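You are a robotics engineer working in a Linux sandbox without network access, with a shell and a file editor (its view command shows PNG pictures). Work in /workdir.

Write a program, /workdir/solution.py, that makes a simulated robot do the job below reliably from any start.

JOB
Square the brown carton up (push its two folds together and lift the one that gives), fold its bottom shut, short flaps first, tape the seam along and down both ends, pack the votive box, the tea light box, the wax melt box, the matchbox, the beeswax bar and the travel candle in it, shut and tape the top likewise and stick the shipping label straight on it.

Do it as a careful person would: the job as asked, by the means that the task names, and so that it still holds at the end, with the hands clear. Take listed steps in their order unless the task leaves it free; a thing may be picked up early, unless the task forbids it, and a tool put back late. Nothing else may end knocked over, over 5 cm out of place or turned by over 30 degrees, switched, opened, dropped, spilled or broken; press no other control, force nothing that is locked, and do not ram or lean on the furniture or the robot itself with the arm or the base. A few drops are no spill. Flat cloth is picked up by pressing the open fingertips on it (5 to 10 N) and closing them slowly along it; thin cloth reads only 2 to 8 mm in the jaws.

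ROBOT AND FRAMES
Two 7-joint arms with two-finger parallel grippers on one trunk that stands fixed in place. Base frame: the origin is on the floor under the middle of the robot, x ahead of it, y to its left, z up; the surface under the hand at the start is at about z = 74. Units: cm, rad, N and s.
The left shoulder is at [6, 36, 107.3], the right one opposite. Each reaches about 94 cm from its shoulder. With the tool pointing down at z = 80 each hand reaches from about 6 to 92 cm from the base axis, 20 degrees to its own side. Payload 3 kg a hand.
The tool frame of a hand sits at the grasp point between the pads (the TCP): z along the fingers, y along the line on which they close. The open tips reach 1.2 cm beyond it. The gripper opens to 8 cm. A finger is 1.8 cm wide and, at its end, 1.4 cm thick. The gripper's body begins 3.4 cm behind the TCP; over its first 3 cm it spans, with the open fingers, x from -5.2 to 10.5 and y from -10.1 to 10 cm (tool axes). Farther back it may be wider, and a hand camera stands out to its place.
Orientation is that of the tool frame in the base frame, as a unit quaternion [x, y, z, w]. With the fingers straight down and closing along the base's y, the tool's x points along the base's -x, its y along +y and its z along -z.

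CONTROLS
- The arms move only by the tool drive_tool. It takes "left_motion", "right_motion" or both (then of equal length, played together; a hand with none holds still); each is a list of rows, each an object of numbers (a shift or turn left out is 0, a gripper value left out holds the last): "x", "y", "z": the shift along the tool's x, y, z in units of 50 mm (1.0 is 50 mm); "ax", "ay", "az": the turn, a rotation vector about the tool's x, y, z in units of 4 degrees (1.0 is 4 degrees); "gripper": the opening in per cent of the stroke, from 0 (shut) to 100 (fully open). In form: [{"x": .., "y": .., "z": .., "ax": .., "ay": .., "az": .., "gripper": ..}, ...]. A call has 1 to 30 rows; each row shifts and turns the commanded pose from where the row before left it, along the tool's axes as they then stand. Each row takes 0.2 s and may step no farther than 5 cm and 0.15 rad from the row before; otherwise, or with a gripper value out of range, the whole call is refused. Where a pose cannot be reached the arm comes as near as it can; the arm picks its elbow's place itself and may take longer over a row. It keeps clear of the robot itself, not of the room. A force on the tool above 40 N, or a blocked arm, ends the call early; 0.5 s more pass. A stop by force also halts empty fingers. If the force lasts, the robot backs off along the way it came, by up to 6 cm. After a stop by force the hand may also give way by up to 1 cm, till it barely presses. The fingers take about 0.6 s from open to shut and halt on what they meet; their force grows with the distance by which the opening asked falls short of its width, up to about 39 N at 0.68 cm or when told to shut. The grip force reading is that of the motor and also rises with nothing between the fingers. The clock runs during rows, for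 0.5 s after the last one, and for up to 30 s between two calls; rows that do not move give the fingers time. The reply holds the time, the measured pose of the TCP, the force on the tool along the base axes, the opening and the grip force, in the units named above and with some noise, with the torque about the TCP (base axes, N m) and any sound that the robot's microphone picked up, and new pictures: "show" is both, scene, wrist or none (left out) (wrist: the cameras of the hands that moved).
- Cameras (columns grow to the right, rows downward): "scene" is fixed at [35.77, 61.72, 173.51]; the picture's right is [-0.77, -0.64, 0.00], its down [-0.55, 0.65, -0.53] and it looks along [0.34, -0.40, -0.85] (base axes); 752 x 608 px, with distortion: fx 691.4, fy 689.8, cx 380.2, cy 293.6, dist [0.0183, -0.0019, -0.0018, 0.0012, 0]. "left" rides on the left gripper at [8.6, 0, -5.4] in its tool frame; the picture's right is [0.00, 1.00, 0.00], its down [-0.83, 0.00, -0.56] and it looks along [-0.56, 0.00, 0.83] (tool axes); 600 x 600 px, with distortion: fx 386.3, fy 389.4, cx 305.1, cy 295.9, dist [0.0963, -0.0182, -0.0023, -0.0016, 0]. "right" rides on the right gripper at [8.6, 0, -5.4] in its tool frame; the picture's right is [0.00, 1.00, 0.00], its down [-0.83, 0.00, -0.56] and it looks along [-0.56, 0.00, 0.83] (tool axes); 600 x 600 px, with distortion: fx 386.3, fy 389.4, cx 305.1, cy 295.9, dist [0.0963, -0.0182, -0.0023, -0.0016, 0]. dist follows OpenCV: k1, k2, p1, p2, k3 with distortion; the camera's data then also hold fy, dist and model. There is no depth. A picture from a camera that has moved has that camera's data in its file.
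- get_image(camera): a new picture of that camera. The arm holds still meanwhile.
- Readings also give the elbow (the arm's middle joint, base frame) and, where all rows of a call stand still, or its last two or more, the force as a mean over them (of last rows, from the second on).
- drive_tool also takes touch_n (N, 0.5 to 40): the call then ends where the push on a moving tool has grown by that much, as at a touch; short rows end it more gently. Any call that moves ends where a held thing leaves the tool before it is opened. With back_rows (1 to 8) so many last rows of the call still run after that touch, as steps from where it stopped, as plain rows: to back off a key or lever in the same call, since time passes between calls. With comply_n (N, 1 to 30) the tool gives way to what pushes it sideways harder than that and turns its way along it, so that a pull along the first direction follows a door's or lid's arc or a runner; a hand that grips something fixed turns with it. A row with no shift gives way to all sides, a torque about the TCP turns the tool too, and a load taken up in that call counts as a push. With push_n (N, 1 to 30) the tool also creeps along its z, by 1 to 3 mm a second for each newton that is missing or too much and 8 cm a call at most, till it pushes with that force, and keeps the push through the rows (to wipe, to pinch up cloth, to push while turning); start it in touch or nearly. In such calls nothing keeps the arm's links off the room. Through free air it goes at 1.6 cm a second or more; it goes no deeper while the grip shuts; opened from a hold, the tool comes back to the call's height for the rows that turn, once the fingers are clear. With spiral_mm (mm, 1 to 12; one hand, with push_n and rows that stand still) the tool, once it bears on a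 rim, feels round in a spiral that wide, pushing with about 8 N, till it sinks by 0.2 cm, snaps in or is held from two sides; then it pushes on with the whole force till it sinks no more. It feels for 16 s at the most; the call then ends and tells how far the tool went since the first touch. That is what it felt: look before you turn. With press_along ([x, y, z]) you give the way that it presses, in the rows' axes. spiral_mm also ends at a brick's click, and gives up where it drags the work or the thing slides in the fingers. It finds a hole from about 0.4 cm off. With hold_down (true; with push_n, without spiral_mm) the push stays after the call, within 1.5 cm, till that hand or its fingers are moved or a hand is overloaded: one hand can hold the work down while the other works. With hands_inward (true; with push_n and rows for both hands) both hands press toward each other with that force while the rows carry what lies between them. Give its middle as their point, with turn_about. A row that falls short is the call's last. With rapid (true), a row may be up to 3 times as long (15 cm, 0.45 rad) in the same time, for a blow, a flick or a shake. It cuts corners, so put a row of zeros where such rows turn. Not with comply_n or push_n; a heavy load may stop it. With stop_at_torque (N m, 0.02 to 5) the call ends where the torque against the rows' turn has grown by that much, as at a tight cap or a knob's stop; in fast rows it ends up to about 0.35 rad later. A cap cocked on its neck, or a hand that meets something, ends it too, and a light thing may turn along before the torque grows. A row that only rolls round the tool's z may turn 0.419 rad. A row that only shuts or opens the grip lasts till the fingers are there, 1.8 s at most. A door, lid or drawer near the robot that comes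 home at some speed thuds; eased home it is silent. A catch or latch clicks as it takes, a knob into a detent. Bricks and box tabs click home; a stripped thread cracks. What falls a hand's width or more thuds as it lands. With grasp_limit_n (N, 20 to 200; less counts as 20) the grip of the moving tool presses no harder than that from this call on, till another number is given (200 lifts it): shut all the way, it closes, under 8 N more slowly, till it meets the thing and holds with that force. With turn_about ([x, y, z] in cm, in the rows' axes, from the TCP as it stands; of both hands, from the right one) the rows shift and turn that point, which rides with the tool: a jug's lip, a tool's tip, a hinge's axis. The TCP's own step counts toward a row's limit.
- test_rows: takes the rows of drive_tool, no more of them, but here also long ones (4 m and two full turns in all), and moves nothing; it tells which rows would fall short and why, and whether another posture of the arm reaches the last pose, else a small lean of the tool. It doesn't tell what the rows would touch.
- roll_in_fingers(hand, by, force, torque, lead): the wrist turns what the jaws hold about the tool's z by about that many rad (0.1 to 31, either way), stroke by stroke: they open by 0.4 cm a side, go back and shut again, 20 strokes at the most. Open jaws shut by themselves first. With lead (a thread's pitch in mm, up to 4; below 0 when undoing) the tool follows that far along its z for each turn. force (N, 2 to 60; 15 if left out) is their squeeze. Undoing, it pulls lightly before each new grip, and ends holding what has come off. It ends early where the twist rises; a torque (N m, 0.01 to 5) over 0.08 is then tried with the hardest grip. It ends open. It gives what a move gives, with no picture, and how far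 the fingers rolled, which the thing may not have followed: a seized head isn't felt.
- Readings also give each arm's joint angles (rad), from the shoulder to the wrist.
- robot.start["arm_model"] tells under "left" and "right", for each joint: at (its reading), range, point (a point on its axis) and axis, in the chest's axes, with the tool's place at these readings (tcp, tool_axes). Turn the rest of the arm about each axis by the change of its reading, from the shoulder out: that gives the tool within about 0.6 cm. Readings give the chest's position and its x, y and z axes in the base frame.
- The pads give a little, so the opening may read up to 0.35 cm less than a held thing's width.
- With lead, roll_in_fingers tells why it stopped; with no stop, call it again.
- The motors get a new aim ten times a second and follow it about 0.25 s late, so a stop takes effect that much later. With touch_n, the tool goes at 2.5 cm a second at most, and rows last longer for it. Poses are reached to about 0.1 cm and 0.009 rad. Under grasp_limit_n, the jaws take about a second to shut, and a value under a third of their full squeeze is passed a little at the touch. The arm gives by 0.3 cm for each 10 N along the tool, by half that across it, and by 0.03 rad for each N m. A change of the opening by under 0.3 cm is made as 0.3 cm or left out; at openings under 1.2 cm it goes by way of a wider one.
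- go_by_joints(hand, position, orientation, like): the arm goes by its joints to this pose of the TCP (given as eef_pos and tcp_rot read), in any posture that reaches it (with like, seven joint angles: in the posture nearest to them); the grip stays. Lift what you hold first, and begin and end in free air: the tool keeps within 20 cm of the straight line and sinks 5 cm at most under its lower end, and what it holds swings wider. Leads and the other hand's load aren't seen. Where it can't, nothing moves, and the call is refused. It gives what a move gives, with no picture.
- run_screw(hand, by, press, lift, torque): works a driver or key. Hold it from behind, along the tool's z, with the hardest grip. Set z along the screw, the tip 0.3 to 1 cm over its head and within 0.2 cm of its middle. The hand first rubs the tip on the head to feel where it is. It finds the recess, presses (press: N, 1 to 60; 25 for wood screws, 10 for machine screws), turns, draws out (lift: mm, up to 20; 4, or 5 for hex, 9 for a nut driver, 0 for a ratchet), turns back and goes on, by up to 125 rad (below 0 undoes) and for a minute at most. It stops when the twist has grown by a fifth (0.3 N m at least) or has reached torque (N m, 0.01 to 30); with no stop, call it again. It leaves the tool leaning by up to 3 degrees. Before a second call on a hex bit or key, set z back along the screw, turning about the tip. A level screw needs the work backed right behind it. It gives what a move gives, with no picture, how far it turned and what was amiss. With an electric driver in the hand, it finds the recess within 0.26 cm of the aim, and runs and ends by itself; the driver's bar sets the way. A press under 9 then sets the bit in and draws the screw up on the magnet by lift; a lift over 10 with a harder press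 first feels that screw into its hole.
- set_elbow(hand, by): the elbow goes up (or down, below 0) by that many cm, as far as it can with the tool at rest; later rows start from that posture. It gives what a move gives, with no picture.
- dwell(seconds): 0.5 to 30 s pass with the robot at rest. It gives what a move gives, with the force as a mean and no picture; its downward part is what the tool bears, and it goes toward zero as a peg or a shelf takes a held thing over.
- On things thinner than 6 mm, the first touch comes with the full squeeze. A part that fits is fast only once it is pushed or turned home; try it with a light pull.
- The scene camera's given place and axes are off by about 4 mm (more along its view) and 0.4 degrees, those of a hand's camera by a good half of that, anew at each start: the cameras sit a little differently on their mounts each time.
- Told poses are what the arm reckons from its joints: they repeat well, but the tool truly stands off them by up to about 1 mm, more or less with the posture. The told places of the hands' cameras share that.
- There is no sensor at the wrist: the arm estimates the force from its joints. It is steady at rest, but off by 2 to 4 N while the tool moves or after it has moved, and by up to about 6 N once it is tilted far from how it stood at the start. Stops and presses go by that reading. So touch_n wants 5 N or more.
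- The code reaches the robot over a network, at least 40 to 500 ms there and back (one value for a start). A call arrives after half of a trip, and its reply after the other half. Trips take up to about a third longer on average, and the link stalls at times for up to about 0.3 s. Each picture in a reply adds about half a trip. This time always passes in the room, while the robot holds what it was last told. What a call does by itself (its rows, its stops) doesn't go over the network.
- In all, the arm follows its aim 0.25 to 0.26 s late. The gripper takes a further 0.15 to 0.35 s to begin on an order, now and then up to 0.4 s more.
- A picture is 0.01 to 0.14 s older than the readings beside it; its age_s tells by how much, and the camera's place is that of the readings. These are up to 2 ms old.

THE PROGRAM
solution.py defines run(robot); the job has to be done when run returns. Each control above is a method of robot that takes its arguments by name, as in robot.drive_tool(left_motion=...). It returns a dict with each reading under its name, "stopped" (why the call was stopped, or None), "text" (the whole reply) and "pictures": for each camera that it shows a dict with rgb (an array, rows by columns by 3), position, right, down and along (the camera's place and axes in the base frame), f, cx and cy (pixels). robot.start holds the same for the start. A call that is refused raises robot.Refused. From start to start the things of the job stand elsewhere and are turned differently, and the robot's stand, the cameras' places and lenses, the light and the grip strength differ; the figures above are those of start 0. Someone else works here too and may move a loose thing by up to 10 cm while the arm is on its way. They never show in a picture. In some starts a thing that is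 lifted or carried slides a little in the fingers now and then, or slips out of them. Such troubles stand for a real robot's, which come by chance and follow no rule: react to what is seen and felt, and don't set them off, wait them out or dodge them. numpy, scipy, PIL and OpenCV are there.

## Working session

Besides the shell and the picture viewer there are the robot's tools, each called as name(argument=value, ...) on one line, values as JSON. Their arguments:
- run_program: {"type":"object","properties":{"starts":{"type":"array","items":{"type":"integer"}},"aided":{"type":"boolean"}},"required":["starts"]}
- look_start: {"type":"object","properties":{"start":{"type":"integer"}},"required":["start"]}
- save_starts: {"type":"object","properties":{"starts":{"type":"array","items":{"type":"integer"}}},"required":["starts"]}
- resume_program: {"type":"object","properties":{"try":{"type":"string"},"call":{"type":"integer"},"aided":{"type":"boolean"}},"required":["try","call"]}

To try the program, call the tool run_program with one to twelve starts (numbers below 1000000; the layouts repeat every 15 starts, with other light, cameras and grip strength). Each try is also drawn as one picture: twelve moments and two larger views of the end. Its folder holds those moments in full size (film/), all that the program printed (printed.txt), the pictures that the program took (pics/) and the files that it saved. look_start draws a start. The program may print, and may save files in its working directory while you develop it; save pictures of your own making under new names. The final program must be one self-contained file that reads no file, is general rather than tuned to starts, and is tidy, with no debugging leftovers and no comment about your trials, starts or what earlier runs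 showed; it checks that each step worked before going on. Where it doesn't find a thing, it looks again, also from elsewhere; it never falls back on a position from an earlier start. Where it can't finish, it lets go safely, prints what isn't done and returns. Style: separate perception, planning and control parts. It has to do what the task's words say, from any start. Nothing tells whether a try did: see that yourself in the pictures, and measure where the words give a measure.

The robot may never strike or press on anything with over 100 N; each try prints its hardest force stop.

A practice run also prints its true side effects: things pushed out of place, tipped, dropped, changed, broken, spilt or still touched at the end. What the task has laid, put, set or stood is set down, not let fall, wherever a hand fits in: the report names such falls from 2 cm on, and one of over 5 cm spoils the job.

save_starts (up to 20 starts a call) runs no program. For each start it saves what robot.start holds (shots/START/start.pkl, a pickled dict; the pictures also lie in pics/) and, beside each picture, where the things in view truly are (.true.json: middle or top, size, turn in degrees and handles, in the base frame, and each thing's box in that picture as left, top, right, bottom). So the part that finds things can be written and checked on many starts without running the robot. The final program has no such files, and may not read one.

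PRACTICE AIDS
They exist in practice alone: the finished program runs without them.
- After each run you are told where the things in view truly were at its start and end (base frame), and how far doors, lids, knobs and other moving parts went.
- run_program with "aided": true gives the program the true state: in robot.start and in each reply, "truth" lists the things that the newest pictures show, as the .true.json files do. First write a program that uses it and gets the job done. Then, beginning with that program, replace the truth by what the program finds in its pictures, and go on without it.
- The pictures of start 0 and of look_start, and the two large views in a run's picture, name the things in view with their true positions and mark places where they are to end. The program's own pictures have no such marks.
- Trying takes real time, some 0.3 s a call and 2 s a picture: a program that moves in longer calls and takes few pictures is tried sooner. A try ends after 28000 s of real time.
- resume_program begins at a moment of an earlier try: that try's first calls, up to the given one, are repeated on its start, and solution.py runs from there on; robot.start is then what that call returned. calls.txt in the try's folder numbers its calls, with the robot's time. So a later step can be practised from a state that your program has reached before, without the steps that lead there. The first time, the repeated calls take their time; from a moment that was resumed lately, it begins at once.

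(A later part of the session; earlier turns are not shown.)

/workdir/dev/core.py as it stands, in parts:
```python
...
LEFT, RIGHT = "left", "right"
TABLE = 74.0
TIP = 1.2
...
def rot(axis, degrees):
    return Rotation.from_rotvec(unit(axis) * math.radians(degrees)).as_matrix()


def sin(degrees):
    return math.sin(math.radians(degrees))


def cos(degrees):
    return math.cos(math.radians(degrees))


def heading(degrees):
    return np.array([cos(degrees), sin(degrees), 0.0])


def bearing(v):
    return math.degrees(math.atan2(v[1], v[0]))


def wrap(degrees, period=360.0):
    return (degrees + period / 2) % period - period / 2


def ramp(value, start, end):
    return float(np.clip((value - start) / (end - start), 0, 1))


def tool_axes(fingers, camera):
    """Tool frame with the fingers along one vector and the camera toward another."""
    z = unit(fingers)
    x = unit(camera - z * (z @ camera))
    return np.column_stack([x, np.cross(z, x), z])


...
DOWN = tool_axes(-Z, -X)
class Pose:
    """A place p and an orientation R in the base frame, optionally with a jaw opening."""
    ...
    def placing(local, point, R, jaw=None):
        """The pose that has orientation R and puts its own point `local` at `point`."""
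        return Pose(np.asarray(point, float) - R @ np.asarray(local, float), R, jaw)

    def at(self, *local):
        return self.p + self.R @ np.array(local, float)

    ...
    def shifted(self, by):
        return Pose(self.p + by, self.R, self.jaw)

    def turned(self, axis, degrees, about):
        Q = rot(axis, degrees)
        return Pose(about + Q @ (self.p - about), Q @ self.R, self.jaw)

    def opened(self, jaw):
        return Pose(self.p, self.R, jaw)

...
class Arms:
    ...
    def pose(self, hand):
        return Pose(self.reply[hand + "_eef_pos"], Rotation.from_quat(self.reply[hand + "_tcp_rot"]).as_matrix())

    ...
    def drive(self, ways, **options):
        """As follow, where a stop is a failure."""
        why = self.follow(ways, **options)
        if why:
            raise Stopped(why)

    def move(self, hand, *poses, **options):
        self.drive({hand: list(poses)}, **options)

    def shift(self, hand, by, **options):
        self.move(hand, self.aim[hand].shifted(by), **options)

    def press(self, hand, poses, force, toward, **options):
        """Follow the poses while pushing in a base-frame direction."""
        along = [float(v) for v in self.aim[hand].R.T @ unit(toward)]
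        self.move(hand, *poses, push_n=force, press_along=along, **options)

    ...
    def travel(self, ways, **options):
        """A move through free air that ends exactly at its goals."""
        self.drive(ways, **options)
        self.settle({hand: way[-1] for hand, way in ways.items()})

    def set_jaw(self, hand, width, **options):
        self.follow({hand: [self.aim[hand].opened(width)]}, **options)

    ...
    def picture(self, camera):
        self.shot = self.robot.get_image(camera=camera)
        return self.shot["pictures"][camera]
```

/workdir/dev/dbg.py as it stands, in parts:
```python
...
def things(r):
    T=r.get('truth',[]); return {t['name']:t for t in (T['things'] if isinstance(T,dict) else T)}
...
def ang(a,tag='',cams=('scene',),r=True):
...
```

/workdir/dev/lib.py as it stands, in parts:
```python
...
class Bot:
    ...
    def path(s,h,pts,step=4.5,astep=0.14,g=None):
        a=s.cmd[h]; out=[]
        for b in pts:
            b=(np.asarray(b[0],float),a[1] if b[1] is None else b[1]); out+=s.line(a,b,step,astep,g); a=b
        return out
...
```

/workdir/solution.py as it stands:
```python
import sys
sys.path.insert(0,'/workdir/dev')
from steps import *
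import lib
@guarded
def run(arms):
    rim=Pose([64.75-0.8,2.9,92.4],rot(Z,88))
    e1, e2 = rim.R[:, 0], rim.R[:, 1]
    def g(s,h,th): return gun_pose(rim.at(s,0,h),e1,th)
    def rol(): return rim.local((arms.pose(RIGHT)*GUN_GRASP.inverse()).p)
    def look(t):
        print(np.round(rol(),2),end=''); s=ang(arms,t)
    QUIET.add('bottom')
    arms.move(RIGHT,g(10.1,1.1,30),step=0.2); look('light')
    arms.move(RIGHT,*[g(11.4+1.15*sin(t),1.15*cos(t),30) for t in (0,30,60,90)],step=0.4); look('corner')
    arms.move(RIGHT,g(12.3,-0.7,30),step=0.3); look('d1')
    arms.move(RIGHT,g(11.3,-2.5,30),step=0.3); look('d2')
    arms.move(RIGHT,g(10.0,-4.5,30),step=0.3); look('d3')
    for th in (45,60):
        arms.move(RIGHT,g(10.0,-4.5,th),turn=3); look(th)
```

```bash
cd /workdir; for n in 016 017 018; do echo "=== $n"; cat runs/${n}_start1/solution.py | tail -n +4; cat runs/${n}_start1/printed.txt | cut -c1-170 | head -40; done; cat runs/019_start1/printed.txt | cut -c1-170
```

```text
=== 016
@guarded
def run(a):
    open_folds(a,np.array([73,7,74.35]),X,-2,-5)
[gave] L 71.1,32.0,75.3 e1.5/1 F2,26,2 w0.0 R 71.2,-7.6,77.1 e0.0/0 F-0,-29,3 w0.0 
    C[73.2, 20.1, 74.2] y-90 t0 lw=8 rw=8
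[22] L 71.0,31.3,75.3 e0.8/0 F0,16,2 w0.0 R 71.2,-7.2,81.1 e0.0/0 F1,-14,5 w0.0 
    C[73.1, 19.3, 74.2] y-90 t0 lw=25 rw=25
[46] L 71.0,30.6,75.3 e0.1/0 F2,6,1 w0.0 R 71.0,-4.2,86.5 e0.0/0 F-1,-4,1 w0.0 
    C[73.0, 18.4, 74.2] y-90 t0 lw=49 rw=49
[shift] L 66.0,18.6,75.7 e0.1/0 F3,4,-0 w0.0 R 65.9,-16.1,86.5 e0.1/0 F0,-2,1 w0.0 
    C[68.0, 6.4, 74.2] y-90 t0 lw=50 rw=50
[tilt] L 66.0,18.5,75.8 e0.2/0 F-1,6,-2 w0.0 R 65.9,-16.2,86.6 e0.1/0 F1,-4,4 w0.0 
    C[68.0, 6.0, 74.5] y-90 t2 lw=53 rw=53
[80] L 66.0,18.5,75.7 e0.1/0 F-0,2,-2 w0.0 R 65.8,-10.0,90.3 e0.0/0 F-1,-4,2 w0.0 
    C[67.7, 5.8, 74.7] y-92 t2 lw=77 rw=77
[92] L 66.0,18.5,75.7 e0.2/0 F-2,4,-0 w0.0 R 65.9,-6.8,90.6 e0.1/0 F1,-6,3 w0.0 
    C[68.0, 3.9, 76.0] y-90 t10 lw=87 rw=87
[60] L 66.0,18.5,75.7 e0.1/0 F-1,1,1 w0.0 R 65.9,-15.3,88.4 e0.1/0 F-1,-2,2 w0.0 
    C[67.9, 6.1, 74.2] y-90 t0 lw=55 rw=55
[46] L 66.0,18.4,75.7 e0.1/0 F-1,1,0 w0.0 R 65.8,-18.4,86.2 e0.1/0 F-1,-0,2 w0.0 
    C[67.9, 6.2, 74.2] y-90 t0 lw=36 rw=36
[released] L 66.0,18.4,75.7 e0.1/0 F-0,1,0 w0.0 R 65.9,-21.3,92.1 e0.1/0 F-0,-1,1 w0.0 
    C[67.9, 6.2, 74.2] y-90 t0 lw=36 rw=36
=== 017
@guarded
def run(a):
    hinge=np.array([67.9,-4.8,74.3]); axis=X; across=Y
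    def arc(a0,a1,sink=0): return [hook_pose(hinge,axis,t,sink) for t in np.linspace(a0,a1,int(abs(a1-a0)/2.5)+2)[1:]]
    h=hook_pose(hinge,axis,36,-0.3)
    a.travel({RIGHT:[h.shifted(8*Z-3*Y),h.shifted(-1.5*Y+1*Z)]})
    a.move(RIGHT,h,step=0.5); ang(a,'hook')
    a.move(RIGHT,*arc(36,60,-0.1)); ang(a,60)
    a.move(RIGHT,*arc(60,78,0.1)); ang(a,78)
    a.press(RIGHT,[a.aim[RIGHT]]*6,12,-Z); ang(a,'press')
    a.move(LEFT,a.aim[LEFT].shifted(1*Y+0.5*Z),a.aim[LEFT].shifted(8*Y+10*Z),step=1.5); ang(a,'off')
    d=a.aim[RIGHT].p-hook_pose(hinge,axis,78).p; print(d)
    a.press(RIGHT,[p.shifted(d) for p in arc(78,105)],12,-Z); ang(a,105)
    a.move(RIGHT,*arc(105,120,0.25)); ang(a,120)
    a.move(RIGHT,*arc(120,138,0.1)); ang(a,138)
    a.move(RIGHT,*arc(138,110,0)); ang(a,110)
    a.move(RIGHT,*arc(110,95,-0.2)); ang(a,95)
    a.shift(RIGHT,-2*Y+1*Z,step=0.4); a.shift(RIGHT,5*Z); ang(a,'rel')
[hook] L 66.0,18.5,75.7 e0.0/0 F-0,3,1 w0.0 R 67.9,-16.2,84.8 e0.1/0 F1,-3,1 w4.0 
    C[67.9, 6.4, 74.2] y-90 t0 lw=36 rw=36
[60] L 66.0,18.6,75.8 e0.2/0 F-1,5,2 w0.0 R 67.9,-11.2,89.1 e0.1/0 F0,-3,3 w4.0 
    C[67.9, 6.2, 74.2] y-90 t0 lw=60 rw=60
[78] L 66.1,18.6,75.7 e0.2/0 F-1,6,0 w0.0 R 67.9,-6.8,90.9 e0.2/0 F-1,-4,6 w4.1 
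    C[67.9, 6.0, 74.2] y-90 t0 lw=79 rw=79
[press] L 66.0,18.6,75.7 e0.1/0 F-0,6,0 w0.0 R 67.9,-6.8,90.8 e0.0/0 F-1,-4,11 w4.1 
    C[68.0, 6.0, 74.2] y-89 t0 lw=79 rw=79
[off] L 66.0,26.4,85.7 e0.1/0 F-1,2,-1 w0.0 R 68.0,-6.8,90.8 e0.0/0 F-1,-4,11 w4.1 
    C[68.0, 6.0, 74.2] y-89 t0 lw=79 rw=79
[0.03       0.01904549 0.08604753]
[105] L 66.0,26.4,85.8 e0.1/0 F-1,2,-0 w0.0 R 67.9,0.4,90.5 e0.0/0 F1,-1,9 w4.1 
    C[68.0, 6.0, 74.2] y-89 t0 lw=106 rw=106
[120] L 66.0,26.4,85.7 e0.1/0 F-1,1,-0 w0.0 R 67.8,3.5,88.4 e0.3/0 F0,-0,5 w4.0 
    C[67.9, 5.1, 74.2] y-90 t0 lw=124 rw=124
FAILED stopped in row 8 (right hand): the force on the tool passed its limit at 43 N (the readings are from after the stop); the commanded pose is now the measured one ['
[fail] L 66.1,27.8,85.4 e1.3/2 F-0,3,0 w0.0 R 68.4,5.3,87.1 e0.0/0 F0,-4,5 w4.0 ['stopped in row 8 (right hand): the force on the tool passed its limit at 43 N (the readi
    C[68.5, 5.2, 74.4] y-89 t1 lw=134 rw=134
=== 018
@guarded
def run(a):
    hinge=np.array([67.9,-4.8,74.3]); axis=X; across=Y
    def arc(a0,a1,sink=0): return [hook_pose(hinge,axis,t,sink) for t in np.linspace(a0,a1,int(abs(a1-a0)/2.5)+2)[1:]]
    a.move(LEFT,Pose([55,42,102],DOWN))
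    a.press(RIGHT,arc(78,105),12,-Z)
    a.move(RIGHT,*arc(105,120,0.1),*arc(120,138,0.0)); ang(a,138)
    a.move(RIGHT,*arc(138,110,0)); ang(a,110)
    a.move(RIGHT,*arc(110,95,-0.2)); ang(a,95)
    a.shift(RIGHT,-2*Y+1*Z,step=0.4); a.shift(RIGHT,5*Z); s=ang(a,'rel')
    c=np.array(s['brown carton']['centre']); 
    stand_up(a,c-11*Y+0.1*Z,X,Pose([66,5,74],rot(Z,-20)))
[138] L 55.0,42.1,102.0 e0.1/0 F-2,-1,1 w0.0 R 68.0,6.8,85.8 e0.1/0 F2,-2,0 w4.0 
    C[68.0, 14.4, 74.2] y-91 t0 lw=30 rw=30
[110] L 55.1,42.1,102.0 e0.1/0 F0,-1,0 w0.0 R 67.9,1.3,90.1 e0.1/0 F1,0,0 w4.0 
    C[68.0, 14.4, 74.2] y-91 t0 lw=30 rw=30
[95] L 55.0,42.1,102.0 e0.1/0 F0,-1,0 w0.0 R 67.9,-2.5,91.3 e0.1/0 F-0,-2,-1 w4.0 
    C[68.0, 14.4, 74.2] y-91 t0 lw=30 rw=30
[rel] L 55.1,42.1,102.0 e0.1/0 F0,2,0 w0.0 R 67.9,-4.4,97.2 e0.1/0 F0,-2,1 w4.0 
    C[68.0, 14.4, 74.2] y-91 t0 lw=30 rw=30
[pinched] L 55.0,42.1,102.0 e0.1/0 F0,-1,-0 w0.0 R 56.5,14.4,90.4 e0.1/0 F-2,-1,2 w0.0 
    C[68.0, 14.4, 74.2] y-91 t0 lw=30
[lifted] L 55.0,42.0,102.0 e0.1/0 F0,0,1 w0.0 R 56.4,14.3,106.5 e0.1/0 F-2,-0,3 w0.0 
    C[68.0, 14.4, 74.2] y-91 t0 lw=30
[hanging] L 55.0,42.1,102.0 e0.1/0 F0,0,-1 w0.0 R 62.7,-4.2,104.3 e0.2/0 F-0,-1,2 w0.0 
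    C[68.0, 14.4, 74.2] y-91 t0 rw=30
[stood] L 55.0,42.0,102.0 e0.0/0 F-1,-0,0 w0.0 R 63.2,-2.8,98.5 e0.1/0 F0,-1,1 w0.0 
    C[68.0, 14.4, 74.2] y-91 t0 lw=30 rw=30
[free] L 55.0,42.0,102.0 e0.0/0 F0,0,2 w0.0 R 63.2,-2.8,106.6 e0.1/0 F0,-0,2 w4.0 
    C[68.0, 14.4, 74.2] y-91 t0 rw=30
[back] L 66.0,19.9,76.0 e0.3/0 F-0,-1,2 w0.0 R 68.0,-6.8,90.8 e0.0/0 F-4,-6,20 w4.1 
    C[68.0, 6.0, 74.2] y-89 t0 lw=79 rw=79
[92] L 66.0,20.1,76.0 e0.1/0 F-2,4,0 w0.0 R 68.0,-3.1,91.1 e0.0/0 F-2,-5,21 w4.3 
    C[68.0, 6.0, 74.2] y-90 t0 lw=92 rw=92
[138] L 55.1,41.9,101.9 e0.2/0 F2,0,0 w0.0 R 68.1,6.7,86.5 e0.8/1 F0,-8,22 w4.0 
    C[68.3, 6.4, 74.2] y-90 t0 lw=135 rw=135
[110] L 55.1,41.9,101.9 e0.2/0 F2,1,0 w0.0 R 67.8,1.3,89.7 e0.5/0 F0,1,3 w4.0 
    C[68.0, 5.4, 74.2] y-90 t0 lw=115 rw=115
[95] L 55.1,41.9,101.9 e0.2/0 F2,0,1 w0.0 R 67.8,-2.5,90.9 e0.4/1 F-2,-0,4 w4.0 
    C[68.0, 5.4, 74.2] y-90 t0 lw=101 rw=101
[rel] L 55.1,41.9,101.9 e0.2/0 F1,-0,3 w0.0 R 67.8,-4.5,96.6 e0.6/1 F0,-1,1 w4.0 
    C[68.0, 5.4, 74.2] y-90 t0 lw=84 rw=84
[pinched] L 55.1,41.9,101.9 e0.2/0 F-0,2,1 w0.0 R 56.5,5.4,90.5 e0.0/0 F-2,-2,2 w0.3 
    C[68.0, 5.4, 74.2] y-90 t0 lw=84 rw=84
[lifted] L 55.2,41.9,101.9 e0.2/0 F-0,1,1 w0.0 R 56.5,5.5,106.4 e0.1/0 F-2,-1,1 w0.3 
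    C[67.4, 5.4, 89.9] y-90 t2 lw=84 rw=84
[hanging] L 55.1,41.9,101.9 e0.2/0 F-0,-1,-0 w0.0 R 62.8,-4.0,104.4 e0.1/0 F0,-0,1 w0.3 
    C[69.3, 13.1, 95.8] y160 t100 babof=-3 lw=82 rw=82
[stood] L 55.1,41.9,101.9 e0.2/0 F-1,-1,1 w0.0 R 63.2,-2.6,98.8 e0.2/0 F-2,-1,3 w0.3 
    C[69.1, 12.5, 87.1] y160 t90 lw=82 rw=82
[free] L 55.2,41.9,101.9 e0.2/0 F0,0,-1 w0.0 R 63.2,-2.6,106.7 e0.1/0 F-1,-1,0 w4.0 
    C[69.1, 12.5, 87.1] y160 t90 lw=82 rw=82
```

```bash
cd /workdir; cat dev/sum.py | head -30; ls shots/1 shots/1/pics; python3 - <<'E'
import json,glob,numpy as np
for s in range(15):
    T={}
    for f in glob.glob(f'shots/{s}/**/*.true.json',recursive=True):
        d=json.load(open(f)); d=d['things'] if isinstance(d,dict) else d
        for t in d: T[t['name']]=t
    def g(n):
        t=T.get(n); 
        return '      --      ' if not t else f"{t['centre'][0]:3.0f},{t['centre'][1]:3.0f},{t['yaw']:4.0f} |"
    print(f'{s:2d}',*[g(n) for n in ('brown carton','red tape gun','shipping label','votive box','tea light box','wax melt box','matchbox','beeswax bar','travel candle')])
E
```

```text
import json,pickle,cv2,numpy as np
ims=[]
for s in range(15):
    th={}
    for c in ['scene','left','right']:
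        for t in json.load(open(f'shots/{s}/pics/000_{c}.true.json'))['things']: th[t['name']]=t
    st=pickle.load(open(f'shots/{s}/start.pkl','rb'))
    def f(n,k='centre'):
        t=th.get(n)
        return '-' if t is None else f"{t.get(k)} {t.get('size')} y{t.get('yaw')}"
    print(s,'carton',f('brown carton'),'| in',f('brown carton inside','top'))
    print('   ',[ (n,f(n)) for n in th if 'gun' in n or 'label' in n])
    other=[n for n in th if not ('gun' in n or 'label' in n or 'carton' in n or n in ['votive box','tea light box','wax melt box','matchbox','beeswax bar','travel candle'])]
    if other: print('   other',other)
    ims.append(cv2.resize(cv2.imread(f'shots/{s}/pics/000_scene.png'),(376,304),interpolation=cv2.INTER_AREA))
ims.append(np.zeros_like(ims[0]))
cv2.imwrite('dev/m.png',np.vstack([np.hstack(ims[i*4:i*4+4]) for i in range(4)]))
shots/1:
pics
start.pkl

shots/1/pics:
000_left.json
000_left.png
000_left.true.json
000_right.json
000_right.png
000_right.true.json
000_scene.json
000_scene.png
000_scene.true.json
 0  66, 15, -67 |  80,-20,  -4 |  85,-37, -86 |  60, 33, 134 |  84, 56,-113 |  71, 46,  22 |  72, 35,-101 |  85, 29,  24 |  55, 50,  47 |
 1  73, 18, -90 |  74,-19,  10 |  78,-34, -90 |  73, 57,  25 |  74, 46, -29 |  85, 47,-173 |  67, 34,-155 |  86, 37,-153 |  65, 56,  12 |
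 2  68, 17, -76 |  74,-17,  14 |  77,-36, -87 |  72, 56, 105 |  84, 34,  95 |  77, 46,-102 |  86, 49,-145 |  73, 36, -20 |  59, 41, -84 |
 3  71,  9, -81 |  81,-26,  10 |  72,-45, -94 |  60, 31,  55 |  79, 30,-174 |  83, 51, -12 |  78, 41,  83 |  89, 19,-179 |  63, 45,-115 |
 4  72,  8, -97 |  74,-29,  -1 |  80,-47, -97 |  82, 50,  56 |  70, 39, -96 |  71, 26,-119 |  92, 23,  19 |  81, 24,-156 |  62, 47, 169 |
 5  73, 18, -90 |  74,-19,  10 |  78,-34, -90 |  62, 35,  82 |  67, 52, 165 |  83, 57,-156 |  77, 34, -75 |  91, 19, -45 |  56, 49, -73 |
 6  63, 25, -86 |  72, -8,  12 |  91,-25, -96 |  81, 41,  28 |  86, 70,  38 |  65, 47, 169 |  90, 32, 159 |  88, 47,  69 |  61, 62,-158 |
 7  68,  6, -83 |  73,-30,   4 |  77,-46,-115 |  71, 36, -68 |  64, 48,  78 |  68, 24, 171 |  58, 35, 123 |  86, 30,-145 |  86, 18, 178 |
 8  71,  9, -88 |       --        77,-46, -79 |  75, 28,  56 |  67, 37,  21 |  89, 39, 131 |  84, 28,  73 |  90, 13,-154 |  62, 50,-156 |
 9  72, 10, -88 |       --        78,-44, -90 |  58, 27,-109 |  72, 38, -92 |  80, 40, -44 |  91, 34,  81 |  91, 17,  94 |  71, 47,  75 |
10  73, 18, -90 |  74,-19,  10 |  78,-34, -90 |  64, 42, 167 |  75, 38, -59 |  89, 47, -88 |  90, 14, -41 |  82, 48, 114 |  56, 44, -68 |
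11  73, 13, -90 |  74,-24,  10 |  78,-39, -90 |  64, 35,  16 |  63, 51, 135 |  86, 52,  72 |  73, 51, -83 |  76, 35,-173 |  85, 32, 138 |
12  73,  9, -98 |       --        78,-44, -90 |  72, 47, -11 |  86, 34, 169 |  84, 44, 125 |  92, 14,-124 |  90, 25,  21 |  59, 44,  21 |
13  64, 15, -82 |       --        69,-37,-117 |  59, 44, -99 |  72, 56, 121 |  83, 27, -94 |  92, 51, 168 |  69, 42, 102 |  79, 41, 153 |
14  70,  6, -95 |       --        70,-45, -87 |  93, 16, -93 |  68, 44, 138 |  93, 28,-163 |  73, 24,  97 |  59, 45, 101 |  79, 43, -14 |
```

```bash
cd /workdir; cp dev/steps.py dev/steps_old.py; cat > dev/steps.py <<'E'
from core import *
from dbg import *

LONG, SHORT, DEPTH, FLAP, CARD = 22.0, 16.0, 10.2, 8.0, 0.35
PARK = {LEFT: Pose([48, 42, 106], DOWN), RIGHT: Pose([48, -30, 106], DOWN)}


def sweep(start, end, step):
    """Values after `start` up to `end`, no more than `step` apart."""
    return np.linspace(start, end, math.ceil(abs(end - start) / step) + 1)[1:]


def open_folds(arms, hinge, axis, lane=0.0, slide=0.0):
    """hinge: middle of the crease between front and right wall; axis: along the tube, bottom to top."""
    across = np.cross(Z, axis)
    base = hinge * [1, 1, 0] + lane * axis
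    stop = Pose(base + (LONG + 1.5) * across + (TABLE + TIP + 0.1) * Z, tool_axes(-Z, across), 0)
    push = Pose(base - (SHORT + 1.5) * across + (TABLE + TIP + 0.15) * Z, tool_axes(-Z, -across), 0)
    arms.travel({LEFT: [stop.shifted(20 * Z), stop.shifted(3 * Z)], RIGHT: [push.shifted(20 * Z), push.shifted(3 * Z)]})
    arms.drive({LEFT: [stop], RIGHT: [push]}, step=1)
    arms.shift(RIGHT, 1.2 * across, step=0.5)
    arms.press(RIGHT, [arms.aim[RIGHT]] * 12, 29, across)
    arms.press(RIGHT, [arms.aim[RIGHT].shifted(2 * Z)], 29, across, step=0.15)

    def swing(start, end, force):
        def fold(angle):
            return SHORT * (sin(angle) * Z - cos(angle) * across)
        way = [arms.aim[RIGHT].shifted(fold(a) - fold(start)) for a in sweep(start, end, 2)]
        if force:
            arms.press(RIGHT, way, force, across)
        else:
            arms.move(RIGHT, *way)

    swing(8.5, 22, 16)
    swing(22, 46, 9)
    ang(arms, 46)
    arms.shift(LEFT, 0.3 * Z, step=0.2)
    by = slide * axis - 14 * across
    arms.drive({hand: [arms.aim[hand].shifted(by)] for hand in (LEFT, RIGHT)}, step=1)
    corner = arms.aim[LEFT].at(-0.9, 0, TIP)
    arms.move(LEFT, *[arms.aim[LEFT].turned(axis, -t, corner).shifted(max(0, 1.8 * sin(t) - 0.25) * Z - 1.2 * sin(t) * across)
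                      for t in np.linspace(4, 28, 7)])
    swing(48, 80, 8)
    swing(80, 92, None)
    swing(92, 46, None)
    arms.shift(RIGHT, 6 * Z - 3 * across)


def hook_pose(hinge, axis, angle, sink=0.0):
    """The right hand over the raised fold: one fingertip on the back wall, the other outside the right wall."""
    across, lean, half = np.cross(Z, axis), 20, 2.0
    fingers, closing = sin(lean) * across - cos(lean) * Z, cos(lean) * across + sin(lean) * Z
    fold = hinge + SHORT * (sin(angle) * Z - cos(angle) * across)
    inner, outer = TIP * fingers + half * closing, TIP * fingers - half * closing
    height = fold[2] + CARD - sink - inner[2]
    drop = fold[2] - (height + outer[2])
    by_tip = -CARD / sin(angle) + drop * cos(angle) / sin(angle) - outer @ across
    by_pad = -CARD * sin(angle) - outer @ across + (drop + CARD * 0.5) * sin(lean) / cos(lean)
    return Pose(fold * [1, 1, 0] + min(by_tip, by_pad) * across + height * Z, tool_axes(fingers, -axis), 2 * half)


def set_creases(arms, hinge, axis, angle):
    """Take the raised fold over to the far side, so that the walls spring back to square."""
    across = np.cross(Z, axis)

    def arc(start, end, sink):
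        return [hook_pose(hinge, axis, a, sink) for a in sweep(start, end, 2.5)]

    def pressed(start, end, force):
        off = arms.aim[RIGHT].p - hook_pose(hinge, axis, start).p
        arms.press(RIGHT, [pose.shifted(off) for pose in arc(start, end, 0)], force, -Z)

    hook = hook_pose(hinge, axis, angle, -0.3)
    arms.travel({RIGHT: [hook.shifted(8 * Z - 3 * across), hook.shifted(Z - 1.5 * across)]})
    arms.move(RIGHT, hook, step=0.5)
    arms.move(RIGHT, *arc(angle, 60, -0.1), *arc(60, 78, 0.1))
    arms.press(RIGHT, [arms.aim[RIGHT]] * 6, 22, -Z)
    arms.shift(LEFT, 1.5 * across + 0.3 * Z, step=0.5)
    pressed(78, 94, 22)
    ang(arms, 94)
    arms.move(LEFT, arms.aim[LEFT].shifted(2 * across + 6 * Z), arms.aim[LEFT].shifted(12 * across + 14 * Z), PARK[LEFT])
    pressed(94, 105, 12)
    arms.move(RIGHT, *arc(105, 120, 0.1), *arc(120, 137, 0))
    ang(arms, 137)
    arms.move(RIGHT, *arc(137, 110, 0), *arc(110, 95, -0.2))
    arms.shift(RIGHT, Z - 2 * across, step=0.4)
    arms.shift(RIGHT, 5 * Z)


def stand_up(arms, hinge, axis, angle, place):
    """Pinch the back bottom flap of the lying tube and stand it, bottom up, at `place` (x axis = long axis)."""
    across = np.cross(Z, axis)
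    crease = hinge + (LONG / 2 - SHORT * cos(angle)) * across + (SHORT * sin(angle) + CARD / 2) * Z - DEPTH / 2 * axis
    pinch = Pose(crease - (FLAP - 1.6) * axis, tool_axes(axis, -across), 5)
    arms.travel({RIGHT: [arms.aim[RIGHT].shifted(8 * Z), Pose(pinch.p - 8 * axis + 8 * Z, pinch.R, 5), pinch.shifted(-5 * axis)]})
    arms.move(RIGHT, pinch, step=1.5)
    arms.set_jaw(RIGHT, 0)
    arms.move(RIGHT, pinch.opened(None).shifted(16 * Z), step=2)
    crease = place.at(-SHORT / 2 * cos(angle), -SHORT / 2, FLAP + DEPTH)
    stood = Pose(crease + (FLAP - 1.6) * Z - CARD / 2 * place.R[:, 1], tool_axes(-Z, -place.R[:, 0]))
    hanging = stood.turned(place.R[:, 0], 3, crease)
    arms.move(RIGHT, Pose(arms.aim[RIGHT].p, tool_axes(-Z, -across)), hanging.shifted(6 * Z), step=2, turn=6)
    arms.move(RIGHT, hanging, stood, step=1, turn=4)
    ang(arms, 'stood')
    arms.set_jaw(RIGHT, 4)
    arms.shift(RIGHT, 8 * Z)


def on_flap(crease, inward, R, angle, reach, jaw=0.0):
    """The pose whose shut fingertips touch the outer face of a flap, `reach` from its crease."""
    along, normal = cos(angle) * Z + sin(angle) * inward, sin(angle) * Z - cos(angle) * inward
    corners = np.array([[x, y, TIP] for x in (-0.9, 0.9) for y in (-1.4, 1.4)]) @ R.T
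    corner = corners[np.argmin(corners @ normal)]
    side = np.cross(Z, inward)
    return Pose(crease + reach * along + CARD * normal - (corner - side * (corner @ side)), R, jaw)


def fold_short_flaps(arms, rim):
    """rim: pose in the middle of the long flaps' creases, x along the seam and away from the robot."""
    e1, e2 = rim.R[:, 0], rim.R[:, 1]

    def way(hand, angles):
        end, tilt, yaw = (1, 10, 35) if hand == LEFT else (-1, 38, 30)
        R = rot(e2, end * tilt) @ tool_axes(-Z, end * (cos(yaw) * e2 + sin(yaw) * e1))
        return [on_flap(rim.at(end * LONG / 2, -end * 0.8, -0.4), -end * e1, R, a, 4.4 - ramp(a, 30, 70)) for a in angles]

    ready = {hand: way(hand, [-30])[0] for hand in (LEFT, RIGHT)}
    arms.travel({hand: [Pose(arms.aim[hand].p * [1, 1, 0] + (pose.p[2] + 12) * Z, pose.R, 0), pose.shifted(12 * Z)] for hand, pose in ready.items()})
    arms.drive({hand: [pose] for hand, pose in ready.items()}, step=2)
    last = -30
    for t in (0, 60, 100, 120, 135):
        arms.drive({hand: way(hand, sweep(last, t, 5)) for hand in ready}); last = t
        ang(arms, t)
    arms.drive({hand: way(hand, sweep(135, 55, 8)) for hand in ready})
    arms.drive({hand: [arms.aim[hand].shifted(12 * Z)] for hand in ready})


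def shut_long_flaps(arms, rim):
    e1, e2 = rim.R[:, 0], rim.R[:, 1]
    hold = Pose.placing([0, 0, TIP], rim.at(0, 3.6, -0.3), rot(e1, -4) @ tool_axes(-Z, e2), 8)
    crease = rim.at(0, -SHORT / 2, 0)
    pinch = Pose(rim.at(-LONG / 2 + 0.6, -SHORT / 2 - CARD / 2, 6), tool_axes(e1, Z), 4)
    arms.move(RIGHT, arms.aim[RIGHT].shifted(-10 * e1 - 6 * e2))
    arms.travel({LEFT: [hold.shifted(14 * Z)], RIGHT: [pinch.shifted(-7 * e1 + 3 * Z)]})
    arms.move(LEFT, hold.shifted(4 * Z), hold, step=1.5)
    arms.move(RIGHT, pinch.shifted(-5 * e1), pinch, step=2)
    arms.set_jaw(RIGHT, 0)
    ang(arms, 'pinched')
    pinch = pinch.opened(None)
    arms.move(RIGHT, *[pinch.turned(e1, -a, crease) for a in sweep(0, 50, 5)])
    ang(arms, 50)

    def straddle(angle, reach=4.2):
        touch = rim.at(2, SHORT / 2 + CARD * cos(angle) - reach * sin(angle), reach * cos(angle) + CARD * sin(angle))
        return Pose.placing([0, 0, TIP], touch - 4 * e2, tool_axes(-Z, -e1), 8)

    arms.move(LEFT, hold.shifted(12 * Z), straddle(-15).shifted(8 * Z))
    arms.move(RIGHT, *[pinch.turned(e1, -a, crease) for a in sweep(50, 72, 5)])
    ang(arms, 72)
    arms.move(LEFT, straddle(-15), step=2)
    arms.move(LEFT, *map(straddle, sweep(-15, 70, 5)))
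    ang(arms, 'across')
    arms.set_jaw(RIGHT, 1.6)
    arms.shift(RIGHT, -6 * e1, step=1.5)
    arms.move(LEFT, *map(straddle, (78, 85, 90)))
    ang(arms, 'flat')


ROLLER_RADIUS = 1.15
ROLLER = np.array([14.2, -5.1, 0.0])
GUN_GRASP = Pose(np.array([-4.2, -1.7, 0.0]) - ROLLER, DOWN)


def gun_pose(roller, travel, slope):
    """The hand that holds the roller at a point, the handle leading and `slope` degrees above level."""
    u, v = -cos(slope) * travel - sin(slope) * Z, -sin(slope) * travel + cos(slope) * Z
    return Pose(roller, np.column_stack([u, v, np.cross(u, v)])) * GUN_GRASP
E
cat >> dev/dbg.py <<'E'
def true_all(a,cams=('scene',)):
    seen={}
    for c in cams: a.picture(c); seen.update(things(a.shot))
    return seen
def wall_angle(seen):
    w=[s['now'] for n,s in seen.items() if n.endswith(('left wall','right wall'))]
    return w[0] if w else 180-seen['brown carton back wall']['now']
def true_lying(a,seen=None):
    seen=seen or true_all(a); c=seen['brown carton']; axis=heading(c['yaw']+90)
    return np.array([*c['centre'][:2],74.35])-11*np.cross(Z,axis),axis,wall_angle(seen)
def true_rim(a,z,seen=None):
    "standing carton: rim pose, e1 away from robot"
    seen=seen or true_all(a); c=seen['brown carton']; th=wall_angle(seen)
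    e1=heading(wrap(c['yaw'],180)); f=np.array([*c['centre'][:2],z]); e2=np.cross(Z,e1)
    t=np.array([*seen['brown carton inside']['top'][:2],z]); n=np.sign((t-f)@e2)
    al=heading(c['yaw']); 
    return Pose(f+n*e2*(0.2+8*sin(th))+al*8*cos(th),rot(Z,bearing(e1))),th
E
cat > solution.py <<'E'
import sys
sys.path.insert(0,'/workdir/dev')
from steps import *
@guarded
def run(arms):
    hinge,axis,th=true_lying(arms)
    open_folds(arms,hinge,axis,-2,-5)
    hinge,axis,th=true_lying(arms,ang(arms,'open'))
    set_creases(arms,hinge,axis,th)
    hinge,axis,th=true_lying(arms,ang(arms,'set'))
    stand_up(arms,hinge,axis,th,Pose([62.5,8,74],rot(Z,-5)))
    s=ang(arms,'up'); rim,th=true_rim(arms,92.2,s); print(rim.p,bearing(rim.R[:,0]),s['brown carton inside']['top'])
    fold_short_flaps(arms,rim)
    s=ang(arms,'short'); rim,th=true_rim(arms,92.2,s); print(rim.p,bearing(rim.R[:,0]),s['brown carton inside']['top'])
    shut_long_flaps(arms,rim)
E
```

```text
(no output)
```

run_program(starts=[1], aided=true)

```text
start 1: the program crashed; ended at 106 s after 44 calls; force stops 0; side effects: none; picture: runs/035_start1/film.png
truly, at the start (base frame, cm): brown carton middle [73.0, 18.0, 74.2], turned -90.0 degrees; votive box middle [73.2, 57.1, 76.1], turned 25.0 degrees; brown carton inside top [68.5, 18.0, 82.3], turned -90.0 degrees; tea light box middle [73.5, 46.4, 75.7], turned -29.0 degrees; wax melt box middle [85.4, 47.4, 75.4], turned -173.0 degrees; matchbox middle [67.3, 34.0, 74.9], turned -155.0 degrees; beeswax bar middle [86.1, 36.8, 75.1], turned -153.0 degrees; travel candle middle [65.2, 56.2, 75.8], turned 12.0 degrees; shipping label middle [77.5, -34.0, 81.5], turned -90.0 degrees; red tape gun middle [73.9, -19.1, 76.9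], turned 10.0 degrees; brown carton right bottom flap middle [64.3, -1.0, 74.5], turned to -0.0 degrees (shut 90.0, open 0.0); brown carton right wall middle [73.0, -1.0, 74.5], turned to 2.0 degrees (shut 90.0, open 0.0); brown carton back bottom flap middle [63.9, 2.0, 75.1], turned to 0.0 degrees (shut 90.0, open 0.0); brown carton back wall middle [73.0, 2.0, 75.1], turned to 178.0 degrees (shut 90.0, open 0.0); brown carton right top flap middle [81.7, -1.0, 74.5], turned to -0.0 degrees (shut 90.0, open 0.0); brown carton back top flap middle [82.1, 2.0, 75.1], turned to 0.0 degrees (shut 90.0, open 0.0)
truly, at the end (base frame, cm): brown carton middle [64.5, 15.9, 87.1], turned 175.0 degrees; votive box middle [73.2, 57.1, 76.1], turned 25.0 degrees; brown carton inside top [63.8, 7.7, 91.6], turned 175.0 degrees; tea light box middle [73.5, 46.4, 75.7], turned -29.0 degrees; wax melt box middle [85.4, 47.4, 75.4], turned -173.0 degrees; matchbox middle [67.3, 34.0, 74.9], turned -155.0 degrees; beeswax bar middle [86.1, 36.8, 75.1], turned -153.0 degrees; travel candle middle [65.2, 56.2, 75.8], turned 12.0 degrees; shipping label middle [77.5, -34.0, 81.5], turned -90.0 degrees; brown carton back bottom flap middle [60.7, 0.0, 96.3], turned to -0.1 degrees (shut 90.0, open 0.0); brown carton right bottom flap middle [51.5, 8.9, 95.9], turned to -0.0 degrees (shut 90.0, open 0.0); brown carton left bottom flap middle [73.7, 6.9, 95.9], turned to 0.0 degrees (shut 90.0, open 0.0); brown carton front bottom flap middle [64.5, 15.9, 96.3], turned to 0.3 degrees (shut 90.0, open 0.0); brown carton back wall middle [60.7, 0.0, 87.1], turned to 99.0 degrees (shut 90.0, open 0.0); brown carton right wall middle [51.5, 8.9, 87.1], turned to 81.0 degrees (shut 90.0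, open 0.0); brown carton left wall middle [73.7, 6.9, 87.1], turned to 81.0 degrees (shut 90.0, open 0.0)
truly, parts that move: brown carton right bottom flap turns from 90 (shut) to 0 (open) degrees: -0 at the start, -0 to -0 on the way, -0 at the end; brown carton right wall turns from 90 (shut) to 0 (open) degrees: 2 at the start, 2 to 135 on the way, 81 at the end; brown carton back bottom flap turns from 90 (shut) to 0 (open) degrees: 0 at the start, -2.6 to 1.6 on the way, -0.1 at the end; brown carton back wall turns from 90 (shut) to 0 (open) degrees: 178 at the start, 45 to 178 on the way, 99 at the end; brown carton right top flap turns from 90 (shut) to 0 (open) degrees: -0 at the start, -0 to 1.3 on the way, 1.3 at the end; brown carton back top flap turns from 90 (shut) to 0 (open) degrees: 0 at the start, 0 to 0.4 on the way, 0.4 at the end; brown carton left wall turns from 90 (shut) to 0 (open) degrees: 2 at the start, 2 to 91.7 on the way, 81 at the end; brown carton left bottom flap turns from 90 (shut) to 0 (open) degrees: 0 at the start, 0 to 0 on the way, 0 at the end
[46] L 71.1,30.7,75.3 e0.2/0 F1,7,1 w0.0 R 71.0,-4.2,86.6 e0.0/0 F0,-4,2 w0.0 
    C[73.1, 18.5, 74.3] y-90 t1 lw=48 rw=48
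[open] L 66.1,16.5,75.7 e0.1/0 F-0,3,0 w0.0 R 65.8,-23.3,92.2 e0.1/0 F-1,-1,2 w0.0 
    C[68.0, 4.2, 74.2] y-90 t0 lw=44 rw=44
[94] L 66.0,18.5,76.0 e0.6/1 F-2,9,0 w0.0 R 68.2,-4.7,91.1 e0.0/0 F-3,-8,24 w4.3 
    C[68.3, 4.6, 74.2] y-89 t0 lw=92 rw=92
[137] L 48.1,42.2,106.0 e0.2/0 F1,-0,-2 w0.0 R 68.1,4.4,86.5 e0.6/0 F-2,-8,21 w3.9 
    C[68.4, 4.1, 74.2] y-90 t0 rw=135
[set] L 48.2,42.2,105.9 e0.3/0 F-1,0,2 w0.0 R 67.9,-6.5,96.6 e0.7/1 F1,-2,-0 w4.0 
    C[68.1, 3.1, 74.2] y-90 t0 lw=82 rw=82
[stood] L 48.1,42.2,105.9 e0.3/0 F1,1,0 w0.0 R 60.7,-0.1,98.7 e0.1/0 F-1,-2,5 w0.3 
    C[64.5, 15.9, 87.1] y175 t90 lw=81 rw=81
[up] L 48.2,42.2,105.9 e0.3/0 F1,1,0 w0.0 R 60.7,0.0,106.5 e0.1/0 F-0,-1,1 w4.0 
    C[64.5, 15.9, 87.1] y175 t90 lw=81 rw=81
Traceback (most recent call last):
  File "/workdir/dev/dbg.py", line 28, in run
    try: f(a)
         ~^^^
  File "solution.py", line 12, in run
    s=ang(arms,'up'); rim,th=true_rim(arms,92.2,s); print(rim.p,bearing(rim.R[:,0]),s['brown carton inside']['top'])
                             ~~~~~~~~^^^^^^^^^^^^^
  File "/workdir/dev/dbg.py", line 57, in true_rim
    t=np.array([*seen['brown carton inside']['top'][:2],z]); n=np.sign((t-f)@e2)
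                 ~~~~^^^^^^^^^^^^^^^^^^^^^^^
KeyError: 'brown carton inside'
```

```bash
cd /workdir; python3 - <<'E'
import re
s=open('dev/dbg.py').read()
i=s.index('def true_rim')
s=s[:i]+'''def true_rim(a,z,seen=None):
    "standing carton: rim pose, e1 away from robot"
    seen=seen or true_all(a); c=seen['brown carton']; th=wall_angle(seen)
    e1=heading(wrap(c['yaw'],180)); f=np.array([*c['centre'][:2],z]); e2=np.cross(Z,e1)
    t=[np.array([*s['centre'][:2],z]) for n,s in seen.items() if n.endswith('wall')][0]; n=np.sign((t-f)@e2)
    return Pose(f+n*e2*(0.2+8*sin(th))+heading(c['yaw'])*8*cos(th),rot(Z,bearing(e1))),th
'''
open('dev/dbg.py','w').write(s)
E
sed -i 's/arms.shift(LEFT, 1.5 \* across + 0.3 \* Z, step=0.5)/arms.shift(LEFT, 2.0 * across + 0.3 * Z, step=0.5)/' dev/steps.py
cat > solution.py <<'E'
import sys
sys.path.insert(0,'/workdir/dev')
from steps import *
@guarded
def run(arms):
    s=ang(arms,'up'); rim,th=true_rim(arms,92.2,s); print(rim.p,bearing(rim.R[:,0]))
    fold_short_flaps(arms,rim)
    s=ang(arms,'short'); rim,th=true_rim(arms,92.2,s); print(rim.p,bearing(rim.R[:,0]))
    shut_long_flaps(arms,rim)
E
tail -2 runs/035_start1/calls.txt
```

```text
43 104.9 s drive_tool
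44 105.3 s get_image
```

resume_program(try="035_start1", call=44, aided=true)

```text
start 1: the program ran to its end; ended at 114 s after 3 calls; force stops 0; side effects: none; picture: runs/036_start1/film.png
truly, at the start (base frame, cm): brown carton middle [73.0, 18.0, 74.2], turned -90.0 degrees; votive box middle [73.2, 57.1, 76.1], turned 25.0 degrees; brown carton inside top [68.5, 18.0, 82.3], turned -90.0 degrees; tea light box middle [73.5, 46.4, 75.7], turned -29.0 degrees; wax melt box middle [85.4, 47.4, 75.4], turned -173.0 degrees; matchbox middle [67.3, 34.0, 74.9], turned -155.0 degrees; beeswax bar middle [86.1, 36.8, 75.1], turned -153.0 degrees; travel candle middle [65.2, 56.2, 75.8], turned 12.0 degrees; shipping label middle [77.5, -34.0, 81.5], turned -90.0 degrees; red tape gun middle [73.9, -19.1, 76.9], turned 10.0 degrees; brown carton right bottom flap middle [64.3, -1.0, 74.5], turned to -0.0 degrees (shut 90.0, open 0.0); brown carton right wall middle [73.0, -1.0, 74.5], turned to 2.0 degrees (shut 90.0, open 0.0); brown carton back bottom flap middle [63.9, 2.0, 75.1], turned to 0.0 degrees (shut 90.0, open 0.0); brown carton back wall middle [73.0, 2.0, 75.1], turned to 178.0 degrees (shut 90.0, open 0.0); brown carton right top flap middle [81.7, -1.0, 74.5], turned to -0.0 degrees (shut 90.0, open 0.0); brown carton back top flap middle [82.1, 2.0, 75.1], turned to 0.0 degrees (shut 90.0, open 0.0)
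truly, at the end (base frame, cm): brown carton middle [64.5, 15.9, 87.1], turned 175.0 degrees; votive box middle [73.2, 57.1, 76.1], turned 25.0 degrees; brown carton inside top [63.8, 7.7, 91.6], turned 175.0 degrees; tea light box middle [73.5, 46.4, 75.7], turned -29.0 degrees; wax melt box middle [85.4, 47.4, 75.4], turned -173.0 degrees; matchbox middle [67.3, 34.0, 74.9], turned -155.0 degrees; beeswax bar middle [86.1, 36.8, 75.1], turned -153.0 degrees; travel candle middle [65.2, 56.2, 75.8], turned 12.0 degrees; shipping label middle [77.5, -34.0, 81.5], turned -90.0 degrees; brown carton right bottom flap middle [51.5, 8.9, 95.9], turned to -0.0 degrees (shut 90.0, open 0.0); brown carton left bottom flap middle [73.7, 6.9, 95.9], turned to 0.0 degrees (shut 90.0, open 0.0); brown carton front bottom flap middle [64.5, 15.9, 96.3], turned to 0.3 degrees (shut 90.0, open 0.0); brown carton back bottom flap middle [60.7, 0.0, 96.3], turned to -0.1 degrees (shut 90.0, open 0.0); brown carton right wall middle [51.5, 8.9, 87.1], turned to 81.0 degrees (shut 90.0, open 0.0); brown carton left wall middle [73.7, 6.9, 87.1], turned to 81.0 degrees (shut 90.0, open 0.0); brown carton back wall middle [60.7, 0.0, 87.1], turned to 99.0 degrees (shut 90.0, open 0.0)
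truly, parts that move: brown carton right bottom flap turns from 90 (shut) to 0 (open) degrees: -0 at the start, -0 to -0 on the way, -0 at the end; brown carton right wall turns from 90 (shut) to 0 (open) degrees: 2 at the start, 2 to 135 on the way, 81 at the end; brown carton back bottom flap turns from 90 (shut) to 0 (open) degrees: 0 at the start, -2.6 to 1.6 on the way, -0.1 at the end; brown carton back wall turns from 90 (shut) to 0 (open) degrees: 178 at the start, 45 to 178 on the way, 99 at the end; brown carton right top flap turns from 90 (shut) to 0 (open) degrees: -0 at the start, -0 to 1.3 on the way, 1.2 at the end; brown carton back top flap turns from 90 (shut) to 0 (open) degrees: 0 at the start, 0 to 0.4 on the way, 0.4 at the end; brown carton left wall turns from 90 (shut) to 0 (open) degrees: 2 at the start, 2 to 91.7 on the way, 81 at the end; brown carton left bottom flap turns from 90 (shut) to 0 (open) degrees: 0 at the start, 0 to 0 on the way, 0 at the end
[up] L 48.1,42.2,105.9 e0.0/0 F2,1,0 w0.0 R 60.6,-0.0,106.5 e0.0/0 F-0,-1,1 w4.0 
    C[64.5, 15.9, 87.1] y175 t90 lw=81 rw=81
[62.54719369  7.93839525 92.2       ] -5.0
FAILED left hand out of reach, approached as far as the arm can: row 29 (row 29: the arm is stretched; short by 1.0 cm and 0.0 rad) ['run:7', 'fold_short_flaps:128', 'travel:202']
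[fail] L 74.6,9.6,108.4 e0.0/0 F-0,-0,-0 w0.0 R 48.2,9.3,107.4 e0.0/0 F-0,0,3 w0.0 
    C[64.5, 15.9, 87.1] y175 t90 lw=81 rw=81
```

```bash
cd /workdir; cat >> dev/core.py <<'E'


SHOULDER = {LEFT: np.array([6.0, 36.0, 107.3]), RIGHT: np.array([6.0, -36.0, 107.3])}


def spare_reach(hand, pose):
    """How much farther the arm could stretch at this pose."""
    along = pose.R[:, 2]
    wrist = pose.p - 21.0 * along - SHOULDER[hand]
    return 71.9 - math.hypot(np.linalg.norm(np.cross(wrist, along)) - 8.8, wrist @ along)
E
cat > dev/t.py <<'E'
from steps import *
for y0,H in ((8,-5),(10,0),(17,-5)):
  rim=Pose([62.5,y0,92.2],rot(Z,H)); e1,e2=rim.R[:,0],rim.R[:,1]
  for tilt in (0,5,10):
    R = rot(e2, tilt) @ tool_axes(-Z, (cos(35) * e2 + sin(35) * e1))
    print(y0,H,tilt,[round(spare_reach(LEFT,on_flap(rim.at(11,-0.8,-0.4),-e1,R,a,4.4).shifted(h*Z)),1) for a,h in ((-22,5),(-22,0),(30,0),(130,0))],round(spare_reach(RIGHT,gun_pose(rim.at(14.5,0,-4),-e1,88)),1),round(spare_reach(RIGHT,gun_pose(rim.at(13,0,3),-e1,88)),1))
E
cd dev; python3 t.py; cd ..
python3 - <<'E'
s=open('dev/steps.py').read()
s=s.replace("(1, 10, 35)","(1, 6, 36)").replace("way(hand, [-30])[0]","way(hand, [-22])[0]").replace("last = -30","last = -22")
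s=s.replace("""    arms.travel({hand: [Pose(arms.aim[hand].p * [1, 1, 0] + (pose.p[2] + 12) * Z, pose.R, 0), pose.shifted(12 * Z)] for hand, pose in ready.items()})
""","""    arms.travel({hand: [pose.shifted(7 * Z + (18 * e2 - 3 * e1 if hand == LEFT else -18 * e2)), pose.shifted(4.5 * Z)] for hand, pose in ready.items()})
""")
s=s.replace("""    arms.drive({hand: [arms.aim[hand].shifted(12 * Z)] for hand in ready})""","""    arms.drive({LEFT: [arms.aim[LEFT].shifted(8 * Z - 2 * e1)], RIGHT: [arms.aim[RIGHT].shifted(8 * Z - 10 * e1)]})""")
s=s.replace("    arms.move(RIGHT, arms.aim[RIGHT].shifted(-10 * e1 - 6 * e2))\n","")
open('dev/steps.py','w').write(s)
E
```

```text
8 -5 0 [1.8, 2.8, 6.4, 11.8] 5.0 6.1
8 -5 5 [-0.1, 0.8, 4.5, 9.9] 5.0 6.1
8 -5 10 [-2.0, -1.1, 2.5, 8.0] 5.0 6.1
10 0 0 [2.9, 3.8, 7.4, 12.8] 2.3 3.4
10 0 5 [1.0, 2.0, 5.5, 10.9] 2.3 3.4
10 0 10 [-0.9, 0.1, 3.6, 9.0] 2.3 3.4
17 -5 0 [4.8, 5.8, 9.5, 15.2] 1.4 2.5
17 -5 5 [2.8, 3.8, 7.5, 13.2] 1.4 2.5
17 -5 10 [0.8, 1.8, 5.5, 11.2] 1.4 2.5
```

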